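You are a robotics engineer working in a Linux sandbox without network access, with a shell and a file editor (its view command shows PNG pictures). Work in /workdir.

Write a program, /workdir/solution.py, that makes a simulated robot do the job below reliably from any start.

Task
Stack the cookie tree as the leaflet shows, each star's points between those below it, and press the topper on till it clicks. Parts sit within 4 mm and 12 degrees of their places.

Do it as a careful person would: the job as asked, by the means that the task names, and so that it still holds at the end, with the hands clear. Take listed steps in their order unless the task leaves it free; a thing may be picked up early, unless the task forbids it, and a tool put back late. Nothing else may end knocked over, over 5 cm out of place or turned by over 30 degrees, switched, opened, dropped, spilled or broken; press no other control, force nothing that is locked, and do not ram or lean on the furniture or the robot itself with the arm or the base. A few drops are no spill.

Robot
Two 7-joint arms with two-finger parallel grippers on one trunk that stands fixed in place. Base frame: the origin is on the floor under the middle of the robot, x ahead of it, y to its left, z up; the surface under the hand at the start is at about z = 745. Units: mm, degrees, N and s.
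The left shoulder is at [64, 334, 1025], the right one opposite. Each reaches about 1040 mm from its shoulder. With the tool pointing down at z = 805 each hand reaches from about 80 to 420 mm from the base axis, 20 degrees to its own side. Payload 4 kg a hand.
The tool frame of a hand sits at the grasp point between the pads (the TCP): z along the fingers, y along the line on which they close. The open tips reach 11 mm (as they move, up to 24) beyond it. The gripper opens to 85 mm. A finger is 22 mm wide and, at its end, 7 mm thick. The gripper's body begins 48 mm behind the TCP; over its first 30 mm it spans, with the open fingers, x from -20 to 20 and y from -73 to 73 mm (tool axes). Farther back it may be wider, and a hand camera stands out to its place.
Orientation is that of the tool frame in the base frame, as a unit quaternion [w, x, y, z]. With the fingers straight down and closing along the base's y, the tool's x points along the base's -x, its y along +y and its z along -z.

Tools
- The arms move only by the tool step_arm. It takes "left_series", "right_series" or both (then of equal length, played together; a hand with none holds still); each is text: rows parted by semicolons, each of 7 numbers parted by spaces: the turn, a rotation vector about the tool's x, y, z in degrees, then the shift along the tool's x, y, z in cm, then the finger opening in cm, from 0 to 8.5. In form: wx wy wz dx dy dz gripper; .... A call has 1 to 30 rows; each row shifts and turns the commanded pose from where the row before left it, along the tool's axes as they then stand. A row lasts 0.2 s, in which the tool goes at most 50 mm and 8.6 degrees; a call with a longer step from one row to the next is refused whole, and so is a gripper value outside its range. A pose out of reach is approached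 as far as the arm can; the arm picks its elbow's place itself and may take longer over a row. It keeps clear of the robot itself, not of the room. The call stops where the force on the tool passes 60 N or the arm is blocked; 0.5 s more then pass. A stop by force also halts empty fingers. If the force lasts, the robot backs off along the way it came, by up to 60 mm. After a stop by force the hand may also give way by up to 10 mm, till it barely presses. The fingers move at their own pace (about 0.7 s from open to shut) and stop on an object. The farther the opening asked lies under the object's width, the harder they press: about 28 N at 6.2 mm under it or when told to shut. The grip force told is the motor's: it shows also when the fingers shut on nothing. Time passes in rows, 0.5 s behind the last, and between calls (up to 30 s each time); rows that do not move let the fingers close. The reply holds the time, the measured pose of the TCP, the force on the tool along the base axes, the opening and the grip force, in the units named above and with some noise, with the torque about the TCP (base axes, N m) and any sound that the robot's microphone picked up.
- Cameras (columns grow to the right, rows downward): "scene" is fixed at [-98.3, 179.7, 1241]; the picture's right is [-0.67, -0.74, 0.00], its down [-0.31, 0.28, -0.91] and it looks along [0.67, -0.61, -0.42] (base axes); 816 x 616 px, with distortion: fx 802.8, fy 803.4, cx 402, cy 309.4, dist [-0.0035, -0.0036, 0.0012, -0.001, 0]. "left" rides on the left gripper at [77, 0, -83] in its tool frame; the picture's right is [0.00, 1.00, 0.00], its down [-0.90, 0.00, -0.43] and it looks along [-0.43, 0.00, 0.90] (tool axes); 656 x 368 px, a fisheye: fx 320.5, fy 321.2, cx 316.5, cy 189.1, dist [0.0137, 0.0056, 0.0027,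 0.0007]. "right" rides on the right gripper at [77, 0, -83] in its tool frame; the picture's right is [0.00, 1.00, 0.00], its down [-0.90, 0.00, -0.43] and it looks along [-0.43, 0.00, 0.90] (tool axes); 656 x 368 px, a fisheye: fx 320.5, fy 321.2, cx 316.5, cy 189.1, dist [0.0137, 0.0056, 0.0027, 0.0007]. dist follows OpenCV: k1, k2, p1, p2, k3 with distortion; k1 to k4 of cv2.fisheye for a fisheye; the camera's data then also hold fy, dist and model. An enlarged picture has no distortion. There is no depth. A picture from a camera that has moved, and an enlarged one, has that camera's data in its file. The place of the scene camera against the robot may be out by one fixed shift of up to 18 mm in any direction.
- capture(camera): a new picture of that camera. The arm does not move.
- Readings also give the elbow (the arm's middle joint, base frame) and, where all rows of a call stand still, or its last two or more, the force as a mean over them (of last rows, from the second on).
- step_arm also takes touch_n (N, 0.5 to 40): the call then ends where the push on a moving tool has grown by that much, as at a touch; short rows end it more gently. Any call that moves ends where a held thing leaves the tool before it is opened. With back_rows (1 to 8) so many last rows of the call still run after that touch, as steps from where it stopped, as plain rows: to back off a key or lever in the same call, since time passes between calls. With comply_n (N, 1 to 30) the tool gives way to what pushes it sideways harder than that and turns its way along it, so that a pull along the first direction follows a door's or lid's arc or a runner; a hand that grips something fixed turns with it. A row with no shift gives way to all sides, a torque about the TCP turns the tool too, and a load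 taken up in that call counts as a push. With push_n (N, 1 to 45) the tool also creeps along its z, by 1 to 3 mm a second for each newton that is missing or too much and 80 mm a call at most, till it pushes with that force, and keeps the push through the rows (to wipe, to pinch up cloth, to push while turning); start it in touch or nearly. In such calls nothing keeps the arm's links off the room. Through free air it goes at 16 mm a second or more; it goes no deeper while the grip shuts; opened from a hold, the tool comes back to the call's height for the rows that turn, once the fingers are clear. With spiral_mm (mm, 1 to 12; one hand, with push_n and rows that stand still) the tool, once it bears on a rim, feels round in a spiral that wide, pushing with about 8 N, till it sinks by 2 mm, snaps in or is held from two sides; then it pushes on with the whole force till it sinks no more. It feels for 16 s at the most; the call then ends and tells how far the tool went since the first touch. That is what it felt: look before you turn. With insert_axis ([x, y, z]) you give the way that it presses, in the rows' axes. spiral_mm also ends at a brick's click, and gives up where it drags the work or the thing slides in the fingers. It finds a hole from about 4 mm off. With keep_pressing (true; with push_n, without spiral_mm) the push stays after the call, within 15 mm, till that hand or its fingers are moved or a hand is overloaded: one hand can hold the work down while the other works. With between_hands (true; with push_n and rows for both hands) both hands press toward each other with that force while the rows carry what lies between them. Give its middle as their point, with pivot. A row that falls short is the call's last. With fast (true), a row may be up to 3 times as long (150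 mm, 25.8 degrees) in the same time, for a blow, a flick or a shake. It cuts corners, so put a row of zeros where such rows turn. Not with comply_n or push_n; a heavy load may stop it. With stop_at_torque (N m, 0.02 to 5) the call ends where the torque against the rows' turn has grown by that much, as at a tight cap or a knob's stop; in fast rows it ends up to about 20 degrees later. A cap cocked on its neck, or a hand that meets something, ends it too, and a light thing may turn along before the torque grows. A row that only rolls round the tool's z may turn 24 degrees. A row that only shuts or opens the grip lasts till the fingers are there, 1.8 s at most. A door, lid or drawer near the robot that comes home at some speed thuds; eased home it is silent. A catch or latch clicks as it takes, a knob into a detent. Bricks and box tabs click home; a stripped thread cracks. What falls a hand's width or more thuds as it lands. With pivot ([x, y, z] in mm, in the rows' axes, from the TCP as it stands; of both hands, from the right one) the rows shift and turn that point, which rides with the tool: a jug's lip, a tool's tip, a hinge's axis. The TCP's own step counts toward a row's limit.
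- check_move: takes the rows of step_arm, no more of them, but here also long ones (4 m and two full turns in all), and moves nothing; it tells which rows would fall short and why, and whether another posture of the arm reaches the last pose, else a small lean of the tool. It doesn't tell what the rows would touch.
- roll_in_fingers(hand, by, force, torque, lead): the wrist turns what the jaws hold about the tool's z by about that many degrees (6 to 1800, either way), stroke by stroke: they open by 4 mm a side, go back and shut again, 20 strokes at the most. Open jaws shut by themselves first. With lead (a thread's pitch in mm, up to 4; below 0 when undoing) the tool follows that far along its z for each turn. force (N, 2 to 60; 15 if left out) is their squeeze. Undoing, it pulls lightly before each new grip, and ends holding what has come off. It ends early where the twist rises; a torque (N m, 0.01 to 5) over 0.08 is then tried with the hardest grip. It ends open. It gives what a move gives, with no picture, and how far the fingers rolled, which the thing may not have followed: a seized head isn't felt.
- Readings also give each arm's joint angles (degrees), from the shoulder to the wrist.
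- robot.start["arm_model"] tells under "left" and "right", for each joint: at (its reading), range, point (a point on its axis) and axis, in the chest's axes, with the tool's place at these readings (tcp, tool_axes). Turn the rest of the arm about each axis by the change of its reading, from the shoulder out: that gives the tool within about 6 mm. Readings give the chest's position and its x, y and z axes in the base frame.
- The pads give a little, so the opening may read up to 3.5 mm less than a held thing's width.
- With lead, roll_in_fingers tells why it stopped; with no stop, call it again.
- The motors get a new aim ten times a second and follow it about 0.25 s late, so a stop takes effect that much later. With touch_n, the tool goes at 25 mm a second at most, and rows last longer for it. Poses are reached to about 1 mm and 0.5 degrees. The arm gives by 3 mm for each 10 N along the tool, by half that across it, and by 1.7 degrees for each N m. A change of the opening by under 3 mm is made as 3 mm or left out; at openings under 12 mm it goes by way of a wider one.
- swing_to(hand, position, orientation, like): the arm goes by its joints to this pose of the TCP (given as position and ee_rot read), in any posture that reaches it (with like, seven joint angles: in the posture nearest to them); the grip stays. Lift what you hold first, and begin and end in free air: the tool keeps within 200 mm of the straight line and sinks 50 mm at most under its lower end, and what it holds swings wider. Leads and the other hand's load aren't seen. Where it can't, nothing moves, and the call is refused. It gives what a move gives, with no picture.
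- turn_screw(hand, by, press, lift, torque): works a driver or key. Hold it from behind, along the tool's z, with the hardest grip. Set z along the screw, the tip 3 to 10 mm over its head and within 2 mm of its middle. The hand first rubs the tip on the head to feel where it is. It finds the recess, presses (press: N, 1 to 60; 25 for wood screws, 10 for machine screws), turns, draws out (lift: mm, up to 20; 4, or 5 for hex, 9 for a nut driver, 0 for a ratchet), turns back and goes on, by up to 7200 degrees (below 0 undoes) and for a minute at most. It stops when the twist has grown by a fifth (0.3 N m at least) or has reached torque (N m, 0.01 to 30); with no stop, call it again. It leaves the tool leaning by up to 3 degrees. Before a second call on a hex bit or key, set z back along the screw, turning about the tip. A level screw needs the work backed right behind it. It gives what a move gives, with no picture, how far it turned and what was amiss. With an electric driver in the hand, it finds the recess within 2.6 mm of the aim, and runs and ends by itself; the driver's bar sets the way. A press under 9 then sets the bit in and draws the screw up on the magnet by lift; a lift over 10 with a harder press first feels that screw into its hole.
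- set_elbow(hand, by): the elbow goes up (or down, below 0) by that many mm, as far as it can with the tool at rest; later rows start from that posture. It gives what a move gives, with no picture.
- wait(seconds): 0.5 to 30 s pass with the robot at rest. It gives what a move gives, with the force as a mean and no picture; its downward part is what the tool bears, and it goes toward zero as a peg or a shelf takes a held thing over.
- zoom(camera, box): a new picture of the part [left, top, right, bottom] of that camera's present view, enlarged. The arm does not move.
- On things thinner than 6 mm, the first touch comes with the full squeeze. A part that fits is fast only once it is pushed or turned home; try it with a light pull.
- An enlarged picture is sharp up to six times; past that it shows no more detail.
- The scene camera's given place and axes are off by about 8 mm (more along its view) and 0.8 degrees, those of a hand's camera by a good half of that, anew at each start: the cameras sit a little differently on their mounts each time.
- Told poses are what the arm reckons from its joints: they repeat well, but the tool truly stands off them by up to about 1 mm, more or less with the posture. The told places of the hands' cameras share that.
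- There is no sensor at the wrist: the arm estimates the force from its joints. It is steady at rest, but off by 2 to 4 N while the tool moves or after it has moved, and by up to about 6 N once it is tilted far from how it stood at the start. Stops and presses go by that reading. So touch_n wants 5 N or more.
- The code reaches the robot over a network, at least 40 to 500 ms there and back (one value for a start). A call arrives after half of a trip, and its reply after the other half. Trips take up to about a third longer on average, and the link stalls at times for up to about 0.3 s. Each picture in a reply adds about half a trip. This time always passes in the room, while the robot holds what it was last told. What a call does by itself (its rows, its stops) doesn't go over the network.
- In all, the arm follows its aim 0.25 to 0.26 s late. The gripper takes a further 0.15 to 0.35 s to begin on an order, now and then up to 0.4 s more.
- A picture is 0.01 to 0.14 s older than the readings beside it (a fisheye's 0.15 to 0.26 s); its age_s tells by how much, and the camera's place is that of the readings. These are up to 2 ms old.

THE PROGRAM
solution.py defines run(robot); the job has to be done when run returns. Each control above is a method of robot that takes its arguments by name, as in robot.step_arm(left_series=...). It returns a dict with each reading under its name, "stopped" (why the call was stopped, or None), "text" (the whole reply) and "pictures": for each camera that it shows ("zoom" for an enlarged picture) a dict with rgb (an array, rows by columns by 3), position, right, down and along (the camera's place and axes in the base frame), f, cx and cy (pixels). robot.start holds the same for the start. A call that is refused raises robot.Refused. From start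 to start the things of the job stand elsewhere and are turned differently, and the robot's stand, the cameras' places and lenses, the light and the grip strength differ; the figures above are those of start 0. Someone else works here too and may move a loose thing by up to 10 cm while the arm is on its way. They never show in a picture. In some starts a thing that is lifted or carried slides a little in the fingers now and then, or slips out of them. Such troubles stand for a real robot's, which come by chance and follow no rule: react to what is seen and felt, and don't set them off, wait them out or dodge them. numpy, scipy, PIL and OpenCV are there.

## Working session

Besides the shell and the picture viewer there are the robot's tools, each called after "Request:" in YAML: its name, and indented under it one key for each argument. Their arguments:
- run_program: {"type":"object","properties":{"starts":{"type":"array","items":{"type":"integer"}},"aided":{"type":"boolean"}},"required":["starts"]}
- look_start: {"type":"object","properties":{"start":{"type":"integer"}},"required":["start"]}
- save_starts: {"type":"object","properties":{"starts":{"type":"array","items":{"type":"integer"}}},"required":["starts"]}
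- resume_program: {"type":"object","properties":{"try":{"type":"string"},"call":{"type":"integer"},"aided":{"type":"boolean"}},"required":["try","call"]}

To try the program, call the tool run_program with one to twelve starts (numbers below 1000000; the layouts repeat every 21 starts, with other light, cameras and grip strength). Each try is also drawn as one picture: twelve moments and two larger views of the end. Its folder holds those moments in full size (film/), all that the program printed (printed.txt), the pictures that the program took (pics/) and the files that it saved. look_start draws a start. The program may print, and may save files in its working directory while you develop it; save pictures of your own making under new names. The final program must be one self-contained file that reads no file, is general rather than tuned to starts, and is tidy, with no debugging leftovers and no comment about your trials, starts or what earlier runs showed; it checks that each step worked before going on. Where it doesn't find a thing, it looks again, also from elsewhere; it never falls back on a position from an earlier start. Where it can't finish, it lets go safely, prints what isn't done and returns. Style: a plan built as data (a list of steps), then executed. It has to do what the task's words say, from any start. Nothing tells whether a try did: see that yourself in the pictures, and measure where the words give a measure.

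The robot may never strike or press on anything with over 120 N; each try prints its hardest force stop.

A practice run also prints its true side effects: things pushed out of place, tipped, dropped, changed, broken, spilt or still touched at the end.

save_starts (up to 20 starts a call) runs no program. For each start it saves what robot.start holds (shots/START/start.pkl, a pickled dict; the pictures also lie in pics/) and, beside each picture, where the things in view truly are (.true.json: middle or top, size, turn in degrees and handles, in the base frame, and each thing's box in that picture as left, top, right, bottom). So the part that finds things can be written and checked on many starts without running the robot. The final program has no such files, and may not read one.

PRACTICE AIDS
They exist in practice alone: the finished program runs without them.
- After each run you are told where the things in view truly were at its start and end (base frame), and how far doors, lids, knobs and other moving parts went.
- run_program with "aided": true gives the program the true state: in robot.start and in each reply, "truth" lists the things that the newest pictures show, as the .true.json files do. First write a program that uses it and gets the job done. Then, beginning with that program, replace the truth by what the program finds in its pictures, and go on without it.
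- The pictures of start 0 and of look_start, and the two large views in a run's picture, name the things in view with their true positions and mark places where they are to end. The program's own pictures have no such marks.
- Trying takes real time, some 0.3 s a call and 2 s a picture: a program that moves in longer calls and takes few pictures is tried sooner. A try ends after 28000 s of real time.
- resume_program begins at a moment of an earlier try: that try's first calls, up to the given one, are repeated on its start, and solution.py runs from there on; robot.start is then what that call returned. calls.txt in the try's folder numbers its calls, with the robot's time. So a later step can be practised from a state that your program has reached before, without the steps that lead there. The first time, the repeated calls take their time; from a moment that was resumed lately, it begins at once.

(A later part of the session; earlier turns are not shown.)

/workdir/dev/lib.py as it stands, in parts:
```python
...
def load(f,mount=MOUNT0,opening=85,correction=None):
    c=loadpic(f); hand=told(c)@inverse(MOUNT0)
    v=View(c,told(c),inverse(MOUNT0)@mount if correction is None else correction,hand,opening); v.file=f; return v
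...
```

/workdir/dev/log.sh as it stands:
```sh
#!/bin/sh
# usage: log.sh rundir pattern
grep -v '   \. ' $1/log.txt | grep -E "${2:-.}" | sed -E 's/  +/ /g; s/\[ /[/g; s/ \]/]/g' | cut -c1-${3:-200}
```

Request:
run_program:
  starts: [158,159,163,147,179,180,184,148,151,155]
  aided: true

```text
start 158: the program ran to its end; ended at 2747 s after 1113 calls; force stops 0; side effects: none; picture: runs/030_start158/film.png
truly, at the start (base frame, mm): marble cookie stand middle [579.0, -421.0, 832.0], turned -86.0 degrees; giant star cookie middle [572.0, -190.0, 766.0], turned -90.0 degrees; ring mint middle [425.0, -314.0, 751.0], turned 127.0 degrees; large star cookie middle [563.0, -671.0, 766.0], turned -81.0 degrees; ring mint middle [735.0, -429.0, 751.0], turned -26.0 degrees; broad star cookie middle [694.0, -245.0, 766.0], turned -64.0 degrees; ring mint middle [499.0, -14.0, 751.0], turned 38.0 degrees; medium star cookie middle [688.0, -624.0, 766.0], turned -55.0 degrees; ring mint middle [542.0, -864.0, 751.0], turned -119.0 degrees; small star cookie middle [687.0, -130.0, 766.0], turned -38.0 degrees; ring mint middle [342.0, -452.0, 751.0], turned 69.0 degrees; tiny star cookie middle [674.0, -738.0, 766.0], turned -29.0 degrees; ring mint middle [812.0, -731.0, 751.0], turned 111.0 degrees; gold sugar topper middle [516.0, -778.0, 781.0], turned -94.0 degrees; dark cooling board middle [618.0, -669.0, 753.0], turned -94.0 degrees; pale cooling board middle [627.0, -195.0, 753.0], turned -90.0 degrees
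truly, at the end (base frame, mm): marble cookie stand middle [579.0, -421.0, 832.0], turned -86.0 degrees; giant star cookie middle [579.0, -421.0, 772.0], turned -150.0 degrees; ring mint middle [579.0, -421.0, 852.0], turned 82.0 degrees; large star cookie middle [579.0, -422.0, 795.0], turned -60.0 degrees; ring mint middle [578.0, -421.0, 807.0], turned -8.0 degrees; broad star cookie middle [579.0, -421.0, 818.0], turned -90.0 degrees; ring mint middle [578.0, -421.0, 829.0], turned -47.0 degrees; medium star cookie middle [579.0, -421.0, 841.0], turned -60.0 degrees; ring mint middle [578.0, -421.0, 784.0], turned -21.0 degrees; small star cookie middle [579.0, -421.0, 864.0], turned -29.0 degrees; ring mint middle [579.0, -421.0, 875.0], turned 12.0 degrees; tiny star cookie middle [579.0, -421.0, 887.0], turned 1.0 degrees; ring mint middle [579.0, -421.0, 898.0], turned -178.0 degrees; gold sugar topper middle [285.0, -554.0, 754.0], turned -105.0 degrees; dark cooling board middle [618.0, -669.0, 753.0], turned -94.0 degrees
put on part 9, the small star: stopped in row 7 (right hand): the held thing left the tool; the commanded pose is now the measured one
put on part 13, the topper: INJECTED DROP topper at [ 516.4 -777.5  893.4]
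put on part 13, the topper: the topper cannot go on the dowel as it is held
put on part 13, the topper: the topper cannot go on the dowel as it is held
put on part 13, the topper: stopped in row 9 (right hand): the held thing left the tool; the commanded pose is now the measured one
put on part 13, the topper: the topper cannot go on the dowel as it is held
put on part 13, the topper: stopped in row 22 (right hand): the held thing left the tool; the commanded pose is now the measured one
put on part 13, the topper: the topper cannot go on the dowel as it is held
put on part 13, the topper: the topper cannot go on the dowel as it is held
put on part 13, the topper: INJECTED DROP topper at [ 543.6 -682.   987.4]
put on part 13, the topper: the topper cannot go on the dowel as it is held
put on part 13, the topper: INJECTED DROP topper at [ 439.8 -609.7  886.6]
put on part 13, the topper: no topper was found that the hand can take
put on part 13, the topper: no topper was found that the hand can take
put on part 13, the topper: no topper was found that the hand can take
put on part 13, the topper: no topper was found that the hand can take
put on part 13, the topper: no topper was found that the hand can take
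put on part 13, the topper: no topper was found that the hand can take
put on part 13, the topper: no topper was found that the hand can take
put on part 13, the topper: no topper was found that the hand can take
put on part 13, the topper: no topper was found that the hand can take
put on part 13, the topper: no topper was found that the hand can take
put on part 13, the topper: no topper was found that the hand can take
put on part 13, the topper: no topper was found that the hand can take
put on part 13, the topper: no topper was found that the hand can take
put on part 13, the topper: no topper was found that the hand can take
Not done: put on part 13, the topper

start 159: the program ran to its end; ended at 997 s after 621 calls; force stops 0; side effects: none; picture: runs/030_start159/film.png
truly, at the start (base frame, mm): marble cookie stand middle [568.0, -430.0, 832.0], turned -84.0 degrees; giant star cookie middle [572.0, -190.0, 766.0], turned -90.0 degrees; ring mint middle [689.0, -391.0, 751.0], turned 143.0 degrees; large star cookie middle [572.0, -680.0, 766.0], turned -77.0 degrees; ring mint middle [645.0, 5.0, 751.0], turned -113.0 degrees; broad star cookie middle [694.0, -245.0, 766.0], turned -64.0 degrees; ring mint middle [509.0, -10.0, 751.0], turned 110.0 degrees; medium star cookie middle [694.0, -625.0, 766.0], turned -51.0 degrees; ring mint middle [460.0, -622.0, 751.0], turned 116.0 degrees; small star cookie middle [687.0, -130.0, 766.0], turned -38.0 degrees; ring mint middle [696.0, -493.0, 751.0], turned -175.0 degrees; tiny star cookie middle [687.0, -740.0, 766.0], turned -25.0 degrees; ring mint middle [612.0, -817.0, 757.0], turned 18.0 degrees; gold sugar topper middle [532.0, -790.0, 781.0], turned -90.0 degrees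; pale cooling board middle [627.0, -195.0, 753.0], turned -90.0 degrees
truly, at the end (base frame, mm): marble cookie stand middle [568.0, -430.0, 832.0], turned -84.0 degrees; giant star cookie middle [568.0, -429.0, 772.0], turned -90.0 degrees; ring mint middle [568.0, -431.0, 875.0], turned -114.0 degrees; large star cookie middle [567.0, -430.0, 795.0], turned -60.0 degrees; ring mint middle [569.0, -430.0, 784.0], turned -106.0 degrees; broad star cookie middle [568.0, -430.0, 818.0], turned -90.0 degrees; ring mint middle [568.0, -430.0, 829.0], turned 32.0 degrees; medium star cookie middle [568.0, -429.0, 841.0], turned -60.0 degrees; ring mint middle [569.0, -430.0, 852.0], turned 132.0 degrees; small star cookie middle [569.0, -430.0, 864.0], turned -31.0 degrees; ring mint middle [567.0, -430.0, 807.0], turned -167.0 degrees; tiny star cookie middle [568.0, -431.0, 887.0], turned 0.0 degrees; ring mint middle [569.0, -429.0, 898.0], turned 149.0 degrees; gold sugar topper middle [568.0, -430.0, 932.0], turned -150.0 degrees; dark cooling board middle [627.0, -675.0, 753.0], turned -90.0 degrees
put on part 13, the topper: INJECTED DROP topper at [ 547.1 -695.   988.2]
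put on part 13, the topper: INJECTED DROP topper at [ 557.  -628.2  893.4]
put on part 13, the topper: INJECTED DROP topper at [ 555.6 -629.1  916. ]
The cookie tree is done.

start 163: the program ran to its end; ended at 1834 s after 1025 calls; force stops 0; side effects: none; picture: runs/030_start163/film.png
truly, at the start (base frame, mm): marble cookie stand middle [585.0, -487.0, 832.0], turned -95.0 degrees; giant star cookie middle [565.0, -253.0, 766.0], turned -89.0 degrees; ring mint middle [523.0, -165.0, 761.0], turned -174.0 degrees; large star cookie middle [572.0, -730.0, 766.0], turned -77.0 degrees; ring mint middle [367.0, -370.0, 751.0], turned -129.0 degrees; broad star cookie middle [689.0, -305.0, 766.0], turned -63.0 degrees; ring mint middle [610.0, -52.0, 751.0], turned -7.0 degrees; medium star cookie middle [694.0, -675.0, 766.0], turned -51.0 degrees; ring mint middle [450.0, -839.0, 751.0], turned 173.0 degrees; small star cookie middle [679.0, -190.0, 766.0], turned -37.0 degrees; ring mint middle [443.0, -420.0, 751.0], turned -126.0 degrees; tiny star cookie middle [687.0, -790.0, 766.0], turned -25.0 degrees; ring mint middle [386.0, -550.0, 751.0], turned -152.0 degrees; gold sugar topper middle [554.0, -833.0, 781.0], turned -122.0 degrees
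truly, at the end (base frame, mm): marble cookie stand middle [586.0, -486.0, 832.0], turned -95.0 degrees; giant star cookie middle [587.0, -486.0, 772.0], turned -148.0 degrees; ring mint middle [586.0, -486.0, 829.0], turned 120.0 degrees; large star cookie middle [587.0, -486.0, 795.0], turned 63.0 degrees; ring mint middle [586.0, -486.0, 898.0], turned -168.0 degrees; broad star cookie middle [586.0, -485.0, 818.0], turned -27.0 degrees; ring mint middle [586.0, -486.0, 807.0], turned -35.0 degrees; medium star cookie middle [587.0, -486.0, 841.0], turned -57.0 degrees; ring mint middle [587.0, -486.0, 784.0], turned -167.0 degrees; small star cookie middle [586.0, -485.0, 864.0], turned -28.0 degrees; ring mint middle [586.0, -487.0, 852.0], turned -141.0 degrees; tiny star cookie middle [586.0, -486.0, 887.0], turned 2.0 degrees; ring mint middle [586.0, -485.0, 875.0], turned 176.0 degrees; gold sugar topper middle [586.0, -486.0, 932.0], turned 32.0 degrees; pale cooling board middle [620.0, -256.0, 753.0], turned -89.0 degrees
put on part 1, the giant star: the giant star cannot go on the dowel as it is held
put on part 3, the large star: the large star cannot go on the dowel as it is held
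put on part 3, the large star: the large star cannot go on the dowel as it is held
put on part 13, the topper: INJECTED DROP topper at [ 570.1 -733.7  982.5]
put on part 13, the topper: the topper cannot go on the dowel as it is held
put on part 13, the topper: INJECTED DROP topper at [ 562.2 -560.2 1015.3]
put on part 13, the topper: the topper cannot go on the dowel as it is held
put on part 13, the topper: the hand met something on its way to the topper
put on part 13, the topper: INJECTED DROP topper at [ 563.7 -401.   998.3]
put on part 13, the topper: the topper cannot go on the dowel as it is held
The cookie tree is done.

start 147: the program ran to its end; ended at 1328 s after 700 calls; force stops 0; side effects: none; picture: runs/030_start147/film.png
truly, at the start (base frame, mm): marble cookie stand middle [621.0, -436.0, 832.0], turned 2.0 degrees; giant star cookie middle [572.0, -190.0, 766.0], turned -90.0 degrees; ring mint middle [514.0, -390.0, 751.0], turned 92.0 degrees; large star cookie middle [572.0, -680.0, 766.0], turned -77.0 degrees; ring mint middle [448.0, -482.0, 751.0], turned 142.0 degrees; broad star cookie middle [694.0, -245.0, 766.0], turned -64.0 degrees; ring mint middle [472.0, -24.0, 751.0], turned 108.0 degrees; medium star cookie middle [694.0, -625.0, 766.0], turned -51.0 degrees; ring mint middle [554.0, -862.0, 751.0], turned -73.0 degrees; small star cookie middle [687.0, -130.0, 766.0], turned -38.0 degrees; ring mint middle [379.0, -664.0, 751.0], turned 99.0 degrees; tiny star cookie middle [687.0, -740.0, 766.0], turned -25.0 degrees; ring mint middle [798.0, -780.0, 751.0], turned -16.0 degrees; gold sugar topper middle [532.0, -790.0, 781.0], turned -90.0 degrees; pale cooling board middle [627.0, -195.0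, 753.0], turned -90.0 degrees; dark cooling board middle [627.0, -675.0, 753.0], turned -90.0 degrees
truly, at the end (base frame, mm): marble cookie stand middle [621.0, -436.0, 832.0], turned 2.0 degrees; giant star cookie middle [620.0, -436.0, 772.0], turned -147.0 degrees; ring mint middle [620.0, -436.0, 852.0], turned 119.0 degrees; large star cookie middle [620.0, -436.0, 795.0], turned -57.0 degrees; ring mint middle [621.0, -436.0, 829.0], turned 103.0 degrees; broad star cookie middle [621.0, -436.0, 818.0], turned -86.0 degrees; ring mint middle [621.0, -436.0, 784.0], turned 20.0 degrees; medium star cookie middle [621.0, -436.0, 841.0], turned -56.0 degrees; ring mint middle [621.0, -436.0, 875.0], turned -39.0 degrees; small star cookie middle [620.0, -436.0, 864.0], turned -26.0 degrees; ring mint middle [621.0, -436.0, 807.0], turned 117.0 degrees; tiny star cookie middle [621.0, -436.0, 887.0], turned 4.0 degrees; ring mint middle [621.0, -435.0, 898.0], turned 62.0 degrees; gold sugar topper middle [621.0, -436.0, 932.0], turned -147.0 degrees; dark cooling board middle [627.0, -675.0, 753.0], turned -90.0 degrees
put on part 13, the topper: INJECTED DROP topper at [ 563.1 -696.4  987.2]
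put on part 13, the topper: INJECTED DROP topper at [ 568.4 -673.6  919.3]
put on part 13, the topper: the topper cannot go on the dowel as it is held
put on part 13, the topper: the topper cannot go on the dowel as it is held
put on part 13, the topper: INJECTED DROP topper at [ 546.2 -309.6  987.1]
The cookie tree is done.

start 179: the program ran to its end; ended at 1331 s after 692 calls; force stops 0; side effects: none; picture: runs/030_start179/film.png
truly, at the start (base frame, mm): marble cookie stand middle [579.0, -421.0, 832.0], turned -85.0 degrees; giant star cookie middle [572.0, -190.0, 766.0], turned -90.0 degrees; ring mint middle [425.0, -314.0, 751.0], turned 127.0 degrees; large star cookie middle [563.0, -671.0, 766.0], turned -81.0 degrees; ring mint middle [736.0, -428.0, 751.0], turned -26.0 degrees; broad star cookie middle [694.0, -245.0, 766.0], turned -64.0 degrees; ring mint middle [499.0, -14.0, 751.0], turned 38.0 degrees; medium star cookie middle [689.0, -624.0, 766.0], turned -55.0 degrees; ring mint middle [542.0, -864.0, 751.0], turned -119.0 degrees; small star cookie middle [687.0, -130.0, 766.0], turned -38.0 degrees; ring mint middle [342.0, -452.0, 751.0], turned 69.0 degrees; tiny star cookie middle [674.0, -738.0, 766.0], turned -29.0 degrees; ring mint middle [812.0, -731.0, 751.0], turned 111.0 degrees; gold sugar topper middle [516.0, -778.0, 781.0], turned -94.0 degrees; dark cooling board middle [618.0, -669.0, 753.0], turned -94.0 degrees; pale cooling board middle [627.0, -195.0, 753.0], turned -90.0 degrees
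truly, at the end (base frame, mm): marble cookie stand middle [629.0, -441.0, 832.0], turned -86.0 degrees; giant star cookie middle [629.0, -440.0, 772.0], turned -150.0 degrees; ring mint middle [629.0, -441.0, 829.0], turned 51.0 degrees; large star cookie middle [629.0, -442.0, 795.0], turned -60.0 degrees; ring mint middle [628.0, -441.0, 898.0], turned 96.0 degrees; broad star cookie middle [628.0, -441.0, 818.0], turned -90.0 degrees; ring mint middle [630.0, -441.0, 807.0], turned -12.0 degrees; medium star cookie middle [630.0, -441.0, 841.0], turned -60.0 degrees; ring mint middle [628.0, -440.0, 784.0], turned -86.0 degrees; small star cookie middle [629.0, -442.0, 864.0], turned -30.0 degrees; ring mint middle [629.0, -441.0, 852.0], turned 40.0 degrees; tiny star cookie middle [629.0, -441.0, 887.0], turned 0.0 degrees; ring mint middle [629.0, -440.0, 875.0], turned 150.0 degrees; gold sugar topper middle [629.0, -441.0, 932.0], turned -150.0 degrees; dark cooling board middle [618.0, -669.0, 753.0], turned -94.0 degrees
put on part 1, the giant star: the dowel is not where it was
put on part 12, the mint: the mint had to be pushed into the open
put on part 13, the topper: INJECTED DROP topper at [ 600.1 -580.2 1003.6]
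put on part 13, the topper: INJECTED DROP topper at [ 607.9 -565.2  939.4]
put on part 13, the topper: INJECTED DROP topper at [ 608.6 -565.9  986.8]
The cookie tree is done.

start 180: the program ran to its end; ended at 1637 s after 811 calls; force stops 0; side effects: none; picture: runs/030_start180/film.png
truly, at the start (base frame, mm): marble cookie stand middle [568.0, -430.0, 832.0], turned -84.0 degrees; giant star cookie middle [572.0, -190.0, 766.0], turned -90.0 degrees; ring mint middle [689.0, -391.0, 751.0], turned 143.0 degrees; large star cookie middle [572.0, -680.0, 766.0], turned -77.0 degrees; ring mint middle [645.0, 5.0, 751.0], turned -113.0 degrees; broad star cookie middle [694.0, -245.0, 766.0], turned -64.0 degrees; ring mint middle [509.0, -10.0, 751.0], turned 110.0 degrees; medium star cookie middle [694.0, -625.0, 766.0], turned -51.0 degrees; ring mint middle [460.0, -622.0, 751.0], turned 116.0 degrees; small star cookie middle [687.0, -130.0, 766.0], turned -38.0 degrees; ring mint middle [696.0, -492.0, 751.0], turned -175.0 degrees; tiny star cookie middle [687.0, -740.0, 766.0], turned -25.0 degrees; ring mint middle [612.0, -817.0, 757.0], turned 18.0 degrees; gold sugar topper middle [532.0, -790.0, 781.0], turned -90.0 degrees; dark cooling board middle [627.0, -675.0, 753.0], turned -90.0 degrees; pale cooling board middle [627.0, -195.0, 753.0], turned -90.0 degrees
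truly, at the end (base frame, mm): marble cookie stand middle [474.0, -426.0, 832.0], turned -84.0 degrees; giant star cookie middle [475.0, -426.0, 772.0], turned -150.0 degrees; ring mint middle [475.0, -427.0, 829.0], turned 172.0 degrees; large star cookie middle [475.0, -426.0, 795.0], turned 0.0 degrees; ring mint middle [474.0, -426.0, 784.0], turned -110.0 degrees; broad star cookie middle [474.0, -427.0, 818.0], turned -89.0 degrees; ring mint middle [474.0, -426.0, 852.0], turned 59.0 degrees; medium star cookie middle [475.0, -426.0, 841.0], turned -59.0 degrees; ring mint middle [475.0, -426.0, 875.0], turned 127.0 degrees; small star cookie middle [475.0, -426.0, 864.0], turned -29.0 degrees; ring mint middle [475.0, -426.0, 807.0], turned -160.0 degrees; tiny star cookie middle [475.0, -426.0, 887.0], turned 1.0 degrees; ring mint middle [474.0, -425.0, 898.0], turned 146.0 degrees; gold sugar topper middle [474.0, -426.0, 932.0], turned 32.0 degrees; dark cooling board middle [627.0, -675.0, 753.0], turned -90.0 degrees
put on part 1, the giant star: the dowel is not where it was
put on part 13, the topper: INJECTED DROP topper at [ 517.  -671.3  987.1]
put on part 13, the topper: the hand met something on its way to the topper
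put on part 13, the topper: INJECTED DROP topper at [ 509.  -581.8  987.5]
put on part 13, the topper: the topper is not where it was
put on part 13, the topper: the topper cannot go on the dowel as it is held
put on part 13, the topper: INJECTED DROP topper at [ 566.6 -298.7  988. ]
put on part 13, the topper: the topper cannot go on the dowel as it is held
The cookie tree is done.

start 184: the program ran to its end; ended at 1142 s after 643 calls; force stops 0; side effects: none; picture: runs/030_start184/film.png
truly, at the start (base frame, mm): marble cookie stand middle [585.0, -487.0, 832.0], turned -95.0 degrees; giant star cookie middle [565.0, -253.0, 766.0], turned -89.0 degrees; ring mint middle [523.0, -165.0, 761.0], turned -174.0 degrees; large star cookie middle [572.0, -730.0, 766.0], turned -77.0 degrees; ring mint middle [367.0, -370.0, 751.0], turned -129.0 degrees; broad star cookie middle [689.0, -305.0, 766.0], turned -63.0 degrees; ring mint middle [610.0, -52.0, 751.0], turned -7.0 degrees; medium star cookie middle [694.0, -675.0, 766.0], turned -51.0 degrees; ring mint middle [449.0, -839.0, 751.0], turned 173.0 degrees; small star cookie middle [679.0, -190.0, 766.0], turned -37.0 degrees; ring mint middle [443.0, -420.0, 751.0], turned -126.0 degrees; tiny star cookie middle [687.0, -790.0, 766.0], turned -25.0 degrees; ring mint middle [386.0, -550.0, 751.0], turned -152.0 degrees; gold sugar topper middle [554.0, -833.0, 781.0], turned -123.0 degrees; pale cooling board middle [620.0, -256.0, 753.0], turned -89.0 degrees; dark cooling board middle [627.0, -725.0, 753.0], turned -90.0 degrees
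truly, at the end (base frame, mm): marble cookie stand middle [585.0, -487.0, 832.0], turned -95.0 degrees; giant star cookie middle [585.0, -486.0, 772.0], turned -90.0 degrees; ring mint middle [585.0, -486.0, 829.0], turned 113.0 degrees; large star cookie middle [586.0, -487.0, 795.0], turned -60.0 degrees; ring mint middle [585.0, -487.0, 898.0], turned -172.0 degrees; broad star cookie middle [585.0, -487.0, 818.0], turned -30.0 degrees; ring mint middle [586.0, -486.0, 807.0], turned -36.0 degrees; medium star cookie middle [586.0, -486.0, 841.0], turned -60.0 degrees; ring mint middle [586.0, -486.0, 784.0], turned -172.0 degrees; small star cookie middle [585.0, -486.0, 864.0], turned -31.0 degrees; ring mint middle [585.0, -486.0, 852.0], turned -140.0 degrees; tiny star cookie middle [586.0, -486.0, 887.0], turned -1.0 degrees; ring mint middle [586.0, -486.0, 875.0], turned 179.0 degrees; gold sugar topper middle [585.0, -487.0, 932.0], turned -150.0 degrees; pale cooling board middle [620.0, -256.0, 753.0], turned -89.0 degrees
put on part 10, the mint: the mint is not where it was
put on part 13, the topper: INJECTED DROP topper at [ 575.7 -694.9  986.9]
put on part 13, the topper: INJECTED DROP topper at [ 583.1 -660.   987.8]
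put on part 13, the topper: INJECTED DROP topper at [ 590.  -642.2  963.3]
The cookie tree is done.

start 148: the program ran to its end; ended at 1953 s after 1011 calls; force stops 0; side effects: none; picture: runs/030_start148/film.png
truly, at the start (base frame, mm): marble cookie stand middle [506.0, -446.0, 832.0], turned -177.0 degrees; giant star cookie middle [572.0, -190.0, 766.0], turned -90.0 degrees; ring mint middle [647.0, -391.0, 751.0], turned 50.0 degrees; large star cookie middle [525.0, -727.0, 766.0], turned -66.0 degrees; ring mint middle [663.0, -336.0, 758.0], turned -2.0 degrees; broad star cookie middle [694.0, -245.0, 766.0], turned -64.0 degrees; ring mint middle [488.0, -13.0, 751.0], turned 111.0 degrees; medium star cookie middle [635.0, -650.0, 766.0], turned -40.0 degrees; ring mint middle [541.0, -619.0, 761.0], turned -126.0 degrees; small star cookie middle [687.0, -130.0, 766.0], turned -38.0 degrees; ring mint middle [712.0, -375.0, 751.0], turned 131.0 degrees; tiny star cookie middle [650.0, -764.0, 766.0], turned -14.0 degrees; ring mint middle [720.0, -463.0, 751.0], turned 69.0 degrees; gold sugar topper middle [495.0, -864.0, 781.0], turned 50.0 degrees; dark cooling board middle [578.0, -712.0, 753.0], turned -79.0 degrees; pale cooling board middle [627.0, -195.0, 753.0], turned -90.0 degrees
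truly, at the end (base frame, mm): marble cookie stand middle [507.0, -446.0, 832.0], turned -177.0 degrees; giant star cookie middle [507.0, -447.0, 772.0], turned -90.0 degrees; ring mint middle [507.0, -447.0, 807.0], turned 4.0 degrees; large star cookie middle [507.0, -446.0, 795.0], turned 0.0 degrees; ring mint middle [507.0, -447.0, 898.0], turned 128.0 degrees; broad star cookie middle [508.0, -446.0, 818.0], turned -91.0 degrees; ring mint middle [507.0, -446.0, 852.0], turned -57.0 degrees; medium star cookie middle [506.0, -447.0, 841.0], turned -47.0 degrees; ring mint middle [507.0, -446.0, 829.0], turned 115.0 degrees; small star cookie middle [506.0, -446.0, 864.0], turned -28.0 degrees; ring mint middle [506.0, -446.0, 875.0], turned 88.0 degrees; tiny star cookie middle [507.0, -447.0, 887.0], turned 61.0 degrees; ring mint middle [508.0, -446.0, 784.0], turned 114.0 degrees; gold sugar topper middle [507.0, -446.0, 932.0], turned -148.0 degrees; dark cooling board middle [578.0, -712.0, 753.0], turned -79.0 degrees
put on part 1, the giant star: stopped in row 5 (right hand): the held thing left the tool; the commanded pose is now the measured one
put on part 4, the mint: stopped in row 7 (right hand): the held thing left the tool; the commanded pose is now the measured one
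put on part 5, the broad star: the broad star cannot go on the dowel as it is held
put on part 9, the small star: the small star cannot go on the dowel as it is held
put on part 9, the small star: stopped in row 8 (right hand): the held thing left the tool; the commanded pose is now the measured one
put on part 13, the topper: INJECTED DROP topper at [ 498.1 -817.7  974.8]
put on part 13, the topper: the topper cannot go on the dowel as it is held
put on part 13, the topper: INJECTED DROP topper at [ 498.6 -404.1 1021.9]
put on part 13, the topper: INJECTED DROP topper at [ 526.4 -293.5  939.8]
put on part 13, the topper: stopped in row 4 (right hand): the held thing left the tool; the commanded pose is now the measured one
put on part 13, the topper: the topper cannot go on the dowel as it is held
put on part 13, the topper: the topper cannot go on the dowel as it is held
The cookie tree is done.

start 151: the program ran to its end; ended at 963 s after 627 calls; force stops 0; side effects: none; picture: runs/030_start151/film.png
truly, at the start (base frame, mm): marble cookie stand middle [562.0, -495.0, 832.0], turned -98.0 degrees; giant star cookie middle [572.0, -240.0, 766.0], turned -90.0 degrees; ring mint middle [442.0, -134.0, 751.0], turned 125.0 degrees; large star cookie middle [561.0, -764.0, 766.0], turned -76.0 degrees; ring mint middle [450.0, -346.0, 751.0], turned 0.0 degrees; broad star cookie middle [694.0, -295.0, 766.0], turned -64.0 degrees; ring mint middle [546.0, -135.0, 761.0], turned -98.0 degrees; medium star cookie middle [682.0, -707.0, 766.0], turned -50.0 degrees; ring mint middle [723.0, -429.0, 751.0], turned 126.0 degrees; small star cookie middle [687.0, -180.0, 766.0], turned -38.0 degrees; ring mint middle [448.0, -532.0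, 751.0], turned 102.0 degrees; tiny star cookie middle [677.0, -822.0, 766.0], turned -24.0 degrees; ring mint middle [792.0, -751.0, 751.0], turned -69.0 degrees; gold sugar topper middle [522.0, -874.0, 781.0], turned -89.0 degrees; pale cooling board middle [627.0, -245.0, 753.0], turned -90.0 degrees
truly, at the end (base frame, mm): marble cookie stand middle [562.0, -495.0, 832.0], turned -98.0 degrees; giant star cookie middle [562.0, -496.0, 772.0], turned -90.0 degrees; ring mint middle [563.0, -495.0, 852.0], turned 66.0 degrees; large star cookie middle [563.0, -495.0, 795.0], turned -60.0 degrees; ring mint middle [563.0, -495.0, 875.0], turned -64.0 degrees; broad star cookie middle [562.0, -495.0, 818.0], turned -30.0 degrees; ring mint middle [562.0, -494.0, 807.0], turned -140.0 degrees; medium star cookie middle [563.0, -495.0, 841.0], turned -60.0 degrees; ring mint middle [562.0, -495.0, 784.0], turned 106.0 degrees; small star cookie middle [562.0, -495.0, 864.0], turned -31.0 degrees; ring mint middle [562.0, -495.0, 829.0], turned 63.0 degrees; tiny star cookie middle [563.0, -495.0, 887.0], turned -1.0 degrees; ring mint middle [563.0, -495.0, 898.0], turned -6.0 degrees; gold sugar topper middle [562.0, -495.0, 932.0], turned -150.0 degrees; pale cooling board middle [627.0, -245.0, 753.0], turned -90.0 degrees
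put on part 13, the topper: INJECTED DROP topper at [ 550.5 -708.7  987.7]
put on part 13, the topper: INJECTED DROP topper at [ 555.3 -679.6  987.2]
put on part 13, the topper: INJECTED DROP topper at [ 556.7 -652.1  916.3]
The cookie tree is done.

start 155: the program ran to its end; ended at 1619 s after 829 calls; force stops 0; side effects: none; picture: runs/030_start155/film.png
truly, at the start (base frame, mm): marble cookie stand middle [620.0, -531.0, 832.0], turned -102.0 degrees; giant star cookie middle [511.0, -245.0, 766.0], turned -93.0 degrees; ring mint middle [739.0, -489.0, 751.0], turned -68.0 degrees; large star cookie middle [572.0, -780.0, 766.0], turned -77.0 degrees; ring mint middle [433.0, -474.0, 751.0], turned -140.0 degrees; broad star cookie middle [631.0, -306.0, 766.0], turned -67.0 degrees; ring mint middle [762.0, -251.0, 751.0], turned -122.0 degrees; medium star cookie middle [694.0, -725.0, 766.0], turned -51.0 degrees; ring mint middle [505.0, -514.0, 751.0], turned -167.0 degrees; small star cookie middle [629.0, -190.0, 766.0], turned -41.0 degrees; ring mint middle [454.0, -786.0, 751.0], turned 10.0 degrees; tiny star cookie middle [687.0, -840.0, 766.0], turned -25.0 degrees; ring mint middle [449.0, -562.0, 751.0], turned -160.0 degrees; gold sugar topper middle [532.0, -890.0, 781.0], turned -90.0 degrees; dark cooling board middle [627.0, -775.0, 753.0], turned -90.0 degrees; pale cooling board middle [566.0, -253.0, 753.0], turned -93.0 degrees
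truly, at the end (base frame, mm): marble cookie stand middle [620.0, -531.0, 832.0], turned -102.0 degrees; giant star cookie middle [620.0, -530.0, 772.0], turned -150.0 degrees; ring mint middle [619.0, -531.0, 898.0], turned 43.0 degrees; large star cookie middle [620.0, -532.0, 795.0], turned -61.0 degrees; ring mint middle [620.0, -530.0, 875.0], turned 175.0 degrees; broad star cookie middle [620.0, -532.0, 818.0], turned -90.0 degrees; ring mint middle [620.0, -532.0, 784.0], turned -130.0 degrees; medium star cookie middle [621.0, -530.0, 841.0], turned 0.0 degrees; ring mint middle [621.0, -532.0, 829.0], turned 167.0 degrees; small star cookie middle [621.0, -530.0, 864.0], turned -29.0 degrees; ring mint middle [621.0, -531.0, 807.0], turned 38.0 degrees; tiny star cookie middle [621.0, -531.0, 887.0], turned 120.0 degrees; ring mint middle [620.0, -531.0, 852.0], turned -156.0 degrees; gold sugar topper middle [620.0, -531.0, 932.0], turned -151.0 degrees; pale cooling board middle [566.0, -253.0, 753.0], turned -93.0 degrees
put on part 4, the mint: stopped in row 5 (right hand): the held thing left the tool; the commanded pose is now the measured one
put on part 11, the tiny star: stopped in row 21 (right hand): the held thing left the tool; the commanded pose is now the measured one
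put on part 13, the topper: the topper cannot go on the dowel as it is held
put on part 13, the topper: INJECTED DROP topper at [ 422.5 -675.9  987.2]
put on part 13, the topper: INJECTED DROP topper at [ 535.5 -616.   992.4]
put on part 13, the topper: the topper cannot go on the dowel as it is held
put on part 13, the topper: INJECTED DROP topper at [ 578.4 -450.5 1003.4]
put on part 13, the topper: the topper cannot go on the dowel as it is held
The cookie tree is done.
```

```bash
cd /workdir; dev/log.sh runs/030_start158 'TROUBLE|=====|inspect|SET|grasps|SHOVES|CHANGE' 190 | sed -n '/part 13/,$p' | head -90
```

```text
[899.8 c500] ===== put on part 13, the topper (real 1959)
[899.8 c500] grasps topper 9 ('[516.4 -779.1 754.8] y85.9 l0.0', 'hand', '[516.4 -779.1 802.8] y85.9 l180.0', 'grip', 0, 'cost', 2.6)
[924.4 c515] TROUBLE INJECTED DROP topper at [516.4 -777.5 893.4] pic 199 last fit (0.9, '[516.6 -777.5 773.7] y86.5 l0.8')
[936.9 c523] inspect [579.1 -420.6 904.] None None
[993.9 c540] inspect [455.9 -739.9 745.] ('topper', '[468.8 -777.8 756.5] y51.1 l98.2') | gold suga [464.0, -752.0, 754.0] y-170.0 t98
[993.9 c540] grasps topper 15 ('[468.8 -777.8 757.4] y-128.9 l98.2', 'hand', '[457.4 -750.7 773.4] y9.1 l168.8', 'grip', 17, 'cost', 68.3)
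[1032.5 c551] TROUBLE the topper cannot go on the dowel as it is held pic 213 last fit (0.86, '[468.8 -778.5 775.5] y-134.0 l99.0')
[1037.4 c552] SET DOWN
[1069.8 c565] inspect [579.1 -420.6 904.] None None
[1120.0 c582] inspect [429.9 -592.5 745.] ('topper', '[448.1 -619.9 755.6] y-8.4 l97.9') | gold suga [435.0, -598.0, 754.0] y-151.0 t98
[1120.0 c582] grasps topper 19 ('[448.1 -619.9 757.2] y-8.4 l97.9', 'hand', '[428.3 -585.2 771.6] y-60.1 l172.1', 'grip', 5, 'cost', 54.1)
[1169.1 c595] TROUBLE the topper cannot go on the dowel as it is held pic 227 last fit (0.81, '[448.3 -622.6 776.1] y-3.2 l98.7')
[1173.9 c596] SET DOWN
[1195.1 c600] TROUBLE stopped in row 9 (right hand): the held thing left the tool; the commanded pose is now the measured one pic 227 last fit (0.81, '[448.3 -622.6 776.1] y-3.2 l98.7')
[1209.0 c608] inspect [579.1 -420.6 904.] None None
[1265.5 c625] inspect [450. -298.8 745.] ('topper', '[477.5 -315. 754.5] y-246.8 l97.2') | gold suga [455.0, -304.0, 754.0] y-114.0 t98
[1265.5 c625] grasps topper 20 ('[477.5 -315. 757.] y-246.8 l97.2', 'hand', '[441.1 -299. 771.9] y-24.3 l172.6', 'grip', 10, 'cost', 55.4)
[1312.5 c637] TROUBLE the topper cannot go on the dowel as it is held pic 241 last fit (0.77, '[480.2 -315.4 776.1] y-256.9 l98.6')
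[1317.3 c638] SET DOWN
[1323.6 c640] TROUBLE stopped in row 22 (right hand): the held thing left the tool; the commanded pose is now the measured one pic 241 last fit (0.77, '[480.2 -315.4 776.1] y-256.9 l98.6')
[1336.2 c648] inspect [579.1 -420.6 904.] None None
[1391.8 c665] inspect [432.5 -723. 745.] ('topper', '[429.6 -720.2 753.9] y-193.5 l97.1') | gold suga [443.0, -742.0, 754.0] y26.0 t98
[1391.8 c665] grasps topper 17 ('[429.6 -720.2 757.] y-193.5 l97.1', 'hand', '[436.6 -748.3 773.7] y26.9 l168.6', 'grip', 62, 'cost', 68.1)
[1440.5 c677] TROUBLE the topper cannot go on the dowel as it is held pic 255 last fit (0.86, '[431.5 -718. 775.2] y-178.3 l99.4')
[1445.3 c678] SET DOWN
[1487.2 c692] inspect [579.1 -420.6 904.] None None
[1546.6 c710] inspect [516.2 -254.5 754.9] ('topper', '[541.3 -240.1 766.4] y86.7 l98.0') | gold suga [520.0, -255.0, 764.0] y-58.0 t98
[1546.6 c710] grasps topper 21 ('[541.3 -240.1 767.1] y86.7 l98.0', 'hand', '[507.7 -261.8 781.4] y32.7 l172.0', 'grip', 5, 'cost', 53.6)
[1593.5 c722] TROUBLE the topper cannot go on the dowel as it is held pic 269 last fit (0.76, '[542.9 -239.9 785.9] y88.4 l99.0')
[1598.2 c723] SET DOWN
[1633.5 c736] inspect [579.1 -420.6 904.] None None
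[1692.8 c753] inspect [536.7 -722.1 754.9] ('topper', '[535.7 -720.7 755.6] y-204.7 l0.5') | gold suga [536.0, -721.0, 781.0] y-25.0 t0
[1692.8 c753] grasps topper 11 ('[535.7 -720.7 755.6] y-204.7 l0.5', 'hand', '[535.5 -721.1 803.6] y-204.7 l179.5', 'grip', 0, 'cost', 2.0)
[1721.3 c768] TROUBLE INJECTED DROP topper at [543.6 -682. 987.4] pic 283 last fit (0.89, '[534.8 -720.4 773.6] y-204.1 l0.5')
[1732.5 c776] inspect [579.1 -420.6 904.] None None
[1793.7 c793] inspect [508.6 -680.9 754.8] ('topper', '[536.7 -683.1 766.3] y-217.4 l97.7') | gold suga [512.0, -688.0, 764.0] y-76.0 t98
[1793.7 c793] grasps topper 22 ('[536.7 -683.1 766.9] y-217.4 l97.7', 'hand', '[494.5 -693.1 782.5] y13.2 l144.3', 'grip', 9, 'cost', 50.7)
[1840.4 c806] TROUBLE the topper cannot go on the dowel as it is held pic 297 last fit (0.74, '[539.8 -681.9 786.9] y-221.4 l97.8')
[1845.1 c807] SET DOWN
[1888.5 c821] inspect [579.1 -420.6 904.] None None
[1944.2 c839] inspect [438.3 -613.8 745.] ('topper', '[441. -609.7 743.6] y-214.6 l0.0') | gold suga [440.0, -610.0, 771.0] y145.0 t0
[1944.2 c839] grasps topper 8 ('[441. -609.7 745.] y-214.6 l0.0', 'hand', '[441. -609.7 793.] y-214.6 l180.0', 'grip', 0, 'cost', 1.5)
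[1971.7 c854] TROUBLE INJECTED DROP topper at [439.8 -609.7 886.6] pic 311 last fit (0.87, '[439.7 -609.6 764.7] y-213.7 l0.4')
[1984.5 c862] inspect [579.1 -420.6 904.] None None
[2025.6 c874] grasps topper 0 []
[2025.6 c874] TROUBLE no topper was found that the hand can take pic 319 last fit (0.52, '[626.7 -195.9 749.9] y89.7 l0.0')
[2036.1 c880] inspect [579.1 -420.6 904.] None None
[2078.6 c892] grasps topper 0 []
[2078.6 c892] TROUBLE no topper was found that the hand can take pic 327 last fit (0.51, '[626.6 -195.6 749.9] y89.5 l0.0')
[2091.6 c898] inspect [579.1 -420.6 904.] None None
[2138.3 c910] grasps topper 0 []
[2138.3 c910] TROUBLE no topper was found that the hand can take pic 335 last fit (0.53, '[626.6 -195.8 749.9] y89.8 l0.0')
[2148.8 c916] inspect [579.1 -420.6 904.] None None
[2192.0 c928] grasps topper 0 []
[2192.0 c928] TROUBLE no topper was found that the hand can take pic 343 last fit (0.52, '[627.1 -194.6 749.8] y89.7 l0.0')
[2202.2 c934] inspect [579.1 -420.6 904.] None None
[2243.3 c946] grasps topper 0 []
[2243.3 c946] TROUBLE no topper was found that the hand can take pic 351 last fit (0.49, '[626.6 -195.2 749.8] y89.5 l0.0')
[2255.3 c952] inspect [579.1 -420.6 904.] None None
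[2300.1 c964] grasps topper 0 []
[2300.1 c964] TROUBLE no topper was found that the hand can take pic 359 last fit (0.54, '[626.9 -195.9 749.9] y89.7 l0.0')
[2310.7 c970] inspect [579.1 -420.6 904.] None None
[2351.3 c982] grasps topper 0 []
[2351.3 c982] TROUBLE no topper was found that the hand can take pic 367 last fit (0.51, '[626.7 -195.3 749.8] y89.5 l0.0')
[2362.2 c988] inspect [579.1 -420.6 904.] None None
[2399.8 c1000] grasps topper 0 []
[2399.8 c1000] TROUBLE no topper was found that the hand can take pic 375 last fit (0.51, '[626.4 -195.6 749.8] y89.5 l0.0')
[2410.7 c1006] inspect [579.1 -420.6 904.] None None
[2453.9 c1018] grasps topper 0 []
[2453.9 c1018] TROUBLE no topper was found that the hand can take pic 383 last fit (0.55, '[626.9 -195.5 749.9] y89.7 l0.0')
[2468.0 c1024] inspect [579.1 -420.6 904.] None None
[2517.3 c1037] grasps topper 0 []
[2517.3 c1037] TROUBLE no topper was found that the hand can take pic 391 last fit (0.49, '[626.5 -195.3 749.9] y89.4 l0.0')
[2527.6 c1043] inspect [579.1 -420.6 904.] None None
[2569.5 c1055] grasps topper 0 []
[2569.5 c1055] TROUBLE no topper was found that the hand can take pic 399 last fit (0.54, '[626.7 -196.4 749.9] y89.8 l0.0')
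[2581.7 c1061] inspect [579.1 -420.6 904.] None None
[2625.6 c1073] grasps topper 0 []
[2625.6 c1073] TROUBLE no topper was found that the hand can take pic 407 last fit (0.54, '[626.9 -195.8 749.9] y89.7 l0.0')
[2639.1 c1079] inspect [579.1 -420.6 904.] None None
[2687.6 c1092] grasps topper 0 []
[2687.6 c1092] TROUBLE no topper was found that the hand can take pic 415 last fit (0.48, '[626.6 -195.5 749.9] y89.6 l0.0')
[2698.1 c1098] inspect [579.1 -420.6 904.] None None
[2738.6 c1110] grasps topper 0 []
[2738.6 c1110] TROUBLE no topper was found that the hand can take pic 423 last fit (0.53, '[627. -195.6 749.8] y89.7 l0.0')
[2738.6 c1110] ===== clear the hands (real 5347)
```

```bash
cd /workdir && dev/log.sh runs/030_start148 'TROUBLE|=====|SEATED|inspect|SET|grasps|SHOVES|CHANGE' 210 | sed -n '/part 7/,/part 11/p' | head -60
```

```text
[729.7 c427] ===== put on part 7, the medium star (real 1589)
[729.7 c427] grasps medium star 17 ('[633.7 -650.2 761.] y-100.0 l0.0', 'hand', '[621.1 -615.6 786.8] y-70.0 l160.0', 'grip', 0, 'cost', 1.6)
[762.3 c446] hold 169 [0.38, 0.28, 0.33, 0.74, 0.74, 0.74] local [-0.7 -0.4 -1.4] CHANGE [2.3 -2.2 0.9] [0.6 2.2 4.2] tip [-18.9 25.1 58.6] y-4.8 l2.4 | medium st [490.0, -421.0, 983.0] y55.0 t3
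[769.1 c452] hold 171 [0.11, 0.84, 0.84, 0.85, 0.84, 0.84] local [0.3 -0. 0.1] CHANGE [-5.4 -0.7 -11.8] [1.4 -22.2 0.7] tip [1.2 0. 2.] y0.7 l22.4 | medium st [508.0, -447.0, 926.0] y59.0 t22
[824.5 c498] SEATED medium star 190 0.87 [-0.4 0.1 0.1] dyaw -1.4 | marble co [507.0, -446.0, 832.0] y-177.0 t0
[824.5 c498] ===== put on part 8, the mint (real 1843)
[824.5 c498] grasps mint 1402 ('[487.8 -15.7 751.2] y-245.6 l0.0', 'hand', '[491.1 -23. 772.] y-245.6 l142.0', 'grip', 4, 'cost', 2.5)
[878.2 c528] SEATED mint 201 0.86 [0.4 -0.5 0.6] dyaw 0.1 | ring mint [507.0, -447.0, 853.0] y-66.0 t0
[878.2 c528] ===== put on part 9, the small star (real 1960)
[878.2 c528] grasps small star 22 ('[687.5 -131.2 762.1] y22.2 l0.0', 'hand', '[668.8 -155.4 788.7] y52.2 l160.0', 'grip', 0, 'cost', 0.5)
[904.6 c541] hold 205 [0.02, 0.62, 0.42, 0.43, 0.51, 0.48] local [0.1 -0.7 0.2] CHANGE [9.1 0. 9.7] [-0.1 24.9 0.8] tip [176. 313.7 -149.9] y23.1 l24.7 | small sta [685.0, -131.0, 774.0] y-39.0 t25
[904.6 c542] TROUBLE the small star cannot go on the dowel as it is held pic 205 last fit (0.48, '[680.3 -137.8 769.9] y25.1 l31.2')
[909.2 c543] SET DOWN
[922.1 c546] TROUBLE stopped in row 8 (right hand): the held thing left the tool; the commanded pose is now the measured one pic 205 last fit (0.48, '[680.3 -137.8 769.9] y25.1 l31.2')
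[934.8 c554] inspect [506.6 -447.3 858.3] None None
[972.4 c571] inspect [468.6 -643.4 754.9] ('small star', '[472.1 -642.7 754.6] y21.5 l0.0') | small sta [473.0, -644.0, 760.0] y-39.0 t0
[972.4 c571] grasps small star 24 ('[472.1 -642.7 754.9] y21.5 l0.0', 'hand', '[453.1 -666.6 781.5] y51.5 l160.0', 'grip', 0, 'cost', 1.1)
[1012.4 c600] SEATED small star 226 0.84 [0.3 0.6 0.] dyaw -0.1 | ring mint [507.0, -447.0, 852.0] y-66.0 t0
[1012.4 c600] ===== put on part 10, the mint (real 2231)
[1012.4 c600] grasps mint 664 ('[711.6 -376.8 751.] y75.3 l0.0', 'hand', '[709.5 -384.6 771.8] y75.3 l142.0', 'grip', 4, 'cost', 3.0)
[1052.5 c629] SEATED mint 237 0.85 [0.3 0.4 0.2] dyaw -0.2 | ring mint [507.0, -447.0, 875.0] y84.0 t0
[1052.5 c629] ===== put on part 11, the tiny star (real 2333)
```

```bash
cd /workdir && grep -n -E 'hold|SEATED|TROUBLE|=====|STOP|home_in|dowel' runs/030_start148/log.txt | sed -n '/part 7/,/part 8/p' | cut -c1-230; python3 - <<'E'
import pickle
V=pickle.load(open('/workdir/runs/030_start148/views.pkl','rb'))
last=None
for i,h,c,op,T in V:
    for t in T or []:
        if t['name'].startswith('medium'):
            k=(t['yaw'],tuple(t['centre']))
            if k!=last: print(i,k); last=k
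E
```

```text
458:[ 729.7 c427] ===== put on part 7, the medium star (real 1589)
470:[ 748.0 c439] hold 166 [0.87] local [ 0.1 -0.  -0.1] tip [ 129.  -201.4 -137.4] y-101.4 l0.5 | medium st [635.0, -651.0, 787.0] y-42.0 t0
475:[ 762.3 c445] dowel [ 507.3 -445.9  918.6] was [ 506.3 -448.   918.9] hand [ 474.6 -465.9 1004.8] y30.6 l160.4 | marble co [507.0, -446.0, 832.0] y-177.0 t0
476:[ 762.3 c446] hold 169 [0.38, 0.28, 0.33, 0.74, 0.74, 0.74] local [-0.7 -0.4 -1.4] CHANGE [ 2.3 -2.2  0.9] [0.6 2.2 4.2] tip [-18.9  25.1  58.6] y-4.8 l2.4 | medium st [490.0, -421.0, 983.0] y55.0 t3
479:[ 766.0 c448]   home_in [0.3 0.1 0.1]
480:[ 766.0 c449] hold 170 [0.81] local [-0.1 -0.   0. ] tip [ 0.5  0.  10. ] y-0.6 l0.2 | medium st [509.0, -446.0, 934.0] y59.0 t0
482:[ 767.5 c450]   home_in [-0.6 -0.6 -0.5]
484:[ 769.1 c452] hold 171 [0.11, 0.84, 0.84, 0.85, 0.84, 0.84] local [ 0.3 -0.   0.1] CHANGE [ -5.4  -0.7 -11.8] [  1.4 -22.2   0.7] tip [1.2 0.  2. ] y0.7 l22.4 | medium st [508.0, -447.0, 926.0] y59.0 t22
486:[ 771.1 c454] hold 172 [0.87] local [-0.  -0.   0.2] tip [ 1.   0.8 52.5] y0.7 l22.1 | medium st [508.0, -447.0, 977.0] y59.0 t22
490:[ 777.5 c459] dowel [ 506.1 -446.2  918.2] was [ 507.1 -446.   918.8] hand [ 506.6 -474.6 1004.7] y-264.3 l179.6 | marble co [507.0, -446.0, 832.0] y-177.0 t0
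491:[ 777.5 c460] hold 175 [0.86] local [-0.1 -0.1  0.4] tip [36.1  3.7 59.7] y59.6 l0.1 | medium st [543.0, -442.0, 984.0] y119.0 t2
494:[ 781.3 c462]   home_in [-0.3  0.   0.2]
495:[ 781.3 c463] hold 176 [0.83] local [-0.1 -0.1  0.3] tip [ 0.  -0.5 10.3] y59.6 l0.1 | medium st [507.0, -446.0, 934.0] y119.0 t2
497:[ 782.7 c464]   home_in [ 0.2  0.1 -0.1]
499:[ 784.2 c466] hold 177 [0.82] local [-0.  -0.1  0.3] tip [ 0.5 -0.1 40.1] y59.1 l0.1 | medium st [508.0, -446.0, 964.0] y118.0 t2
503:[ 789.8 c471] dowel [ 506.4 -446.5  918.7] was [ 506.1 -446.4  918.6] hand [ 481.  -460.3 1004.5] y35.7 l179.6 | marble co [507.0, -446.0, 832.0] y-177.0 t0
504:[ 789.8 c472] hold 180 [0.84] local [ 0.1 -0.1  0.1] tip [-20.3  28.2  60.4] y-0.8 l0.1 | medium st [488.0, -419.0, 985.0] y58.0 t1
507:[ 793.5 c474]   home_in [0.9 0.1 0.2]
508:[ 793.5 c475] hold 181 [0.81] local [ 0.  -0.1  0.2] tip [ 0.5 -0.1 10.2] y-0.8 l0.2 | medium st [509.0, -447.0, 934.0] y58.0 t1
510:[ 795.0 c476]   home_in [-0.8  0.2  0.2]
512:[ 796.4 c478] hold 182 [0.81] local [ 0.  -0.1  0.2] tip [-1.1 -0.1 40.3] y-0.5 l0.1 | medium st [507.0, -447.0, 964.0] y59.0 t2
517:[ 808.7 c484] dowel [ 506.1 -446.7  919.1] was [ 506.3 -446.6  918.8] hand [ 506.9 -417.9 1004.8] y-84.3 l179.6 | marble co [507.0, -446.0, 832.0] y-177.0 t0
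518:[ 808.7 c485] hold 185 [0.82] local [ 0.  -0.2  0.2] tip [35.3  4.  59.9] y-120.6 l0.2 | medium st [541.0, -443.0, 984.0] y-62.0 t1
521:[ 812.5 c487]   home_in [-0.4 -0.2  0.2]
522:[ 812.5 c488] hold 186 [0.82] local [ 0.1 -0.2  0.2] tip [-0.2 -0.1 10.3] y-120.6 l0.2 | medium st [506.0, -447.0, 935.0] y-62.0 t1
524:[ 813.9 c489]   home_in [ 0.8  0.7 -0.1]
526:[ 815.8 c491] hold 187 [0.82] local [ 0.  -0.2  0.2] tip [  0.4   0.6 -13. ] y-120.5 l0.4 | medium st [506.0, -447.0, 911.0] y-62.0 t1
528:[ 818.6 c493] hold 188 [0.76] local [ 0.  -0.2  0.2] tip [  0.3   0.7 -48. ] y-120.5 l0.4 | medium st [506.0, -447.0, 876.0] y-62.0 t1
530:[ 821.5 c495] hold 189 [0.75] local [ 0.  -0.2  0.2] tip [  0.2   0.7 -83.1] y-120.5 l0.4 | marble co [507.0, -446.0, 832.0] y-177.0 t0
533:[ 824.5 c498] SEATED medium star 190 0.87 [-0.4  0.1  0.1] dyaw -1.4 | marble co [507.0, -446.0, 832.0] y-177.0 t0
534:[ 824.5 c498] ===== put on part 8, the mint (real 1843)
1 (-40.0, (635.0, -650.0, 766.0))
165 (-42.0, (636.0, -650.0, 766.0))
166 (-42.0, (635.0, -651.0, 787.0))
167 (55.0, (526.0, -481.0, 984.0))
168 (55.0, (490.0, -421.0, 983.0))
170 (59.0, (509.0, -446.0, 934.0))
171 (59.0, (508.0, -447.0, 926.0))
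172 (59.0, (508.0, -447.0, 977.0))
173 (118.0, (474.0, -448.0, 984.0))
174 (119.0, (543.0, -442.0, 984.0))
176 (119.0, (507.0, -446.0, 934.0))
177 (118.0, (508.0, -446.0, 964.0))
178 (58.0, (528.0, -475.0, 984.0))
179 (58.0, (488.0, -419.0, 985.0))
181 (58.0, (509.0, -447.0, 934.0))
182 (59.0, (507.0, -447.0, 964.0))
183 (-62.0, (472.0, -450.0, 984.0))
184 (-62.0, (541.0, -444.0, 985.0))
185 (-62.0, (541.0, -443.0, 984.0))
186 (-62.0, (506.0, -447.0, 935.0))
187 (-62.0, (506.0, -447.0, 911.0))
188 (-62.0, (506.0, -447.0, 876.0))
189 (-62.0, (506.0, -447.0, 841.0))
247 (-62.0, (506.0, -446.0, 841.0))
257 (-62.0, (506.0, -447.0, 841.0))
292 (-47.0, (506.0, -447.0, 841.0))
```

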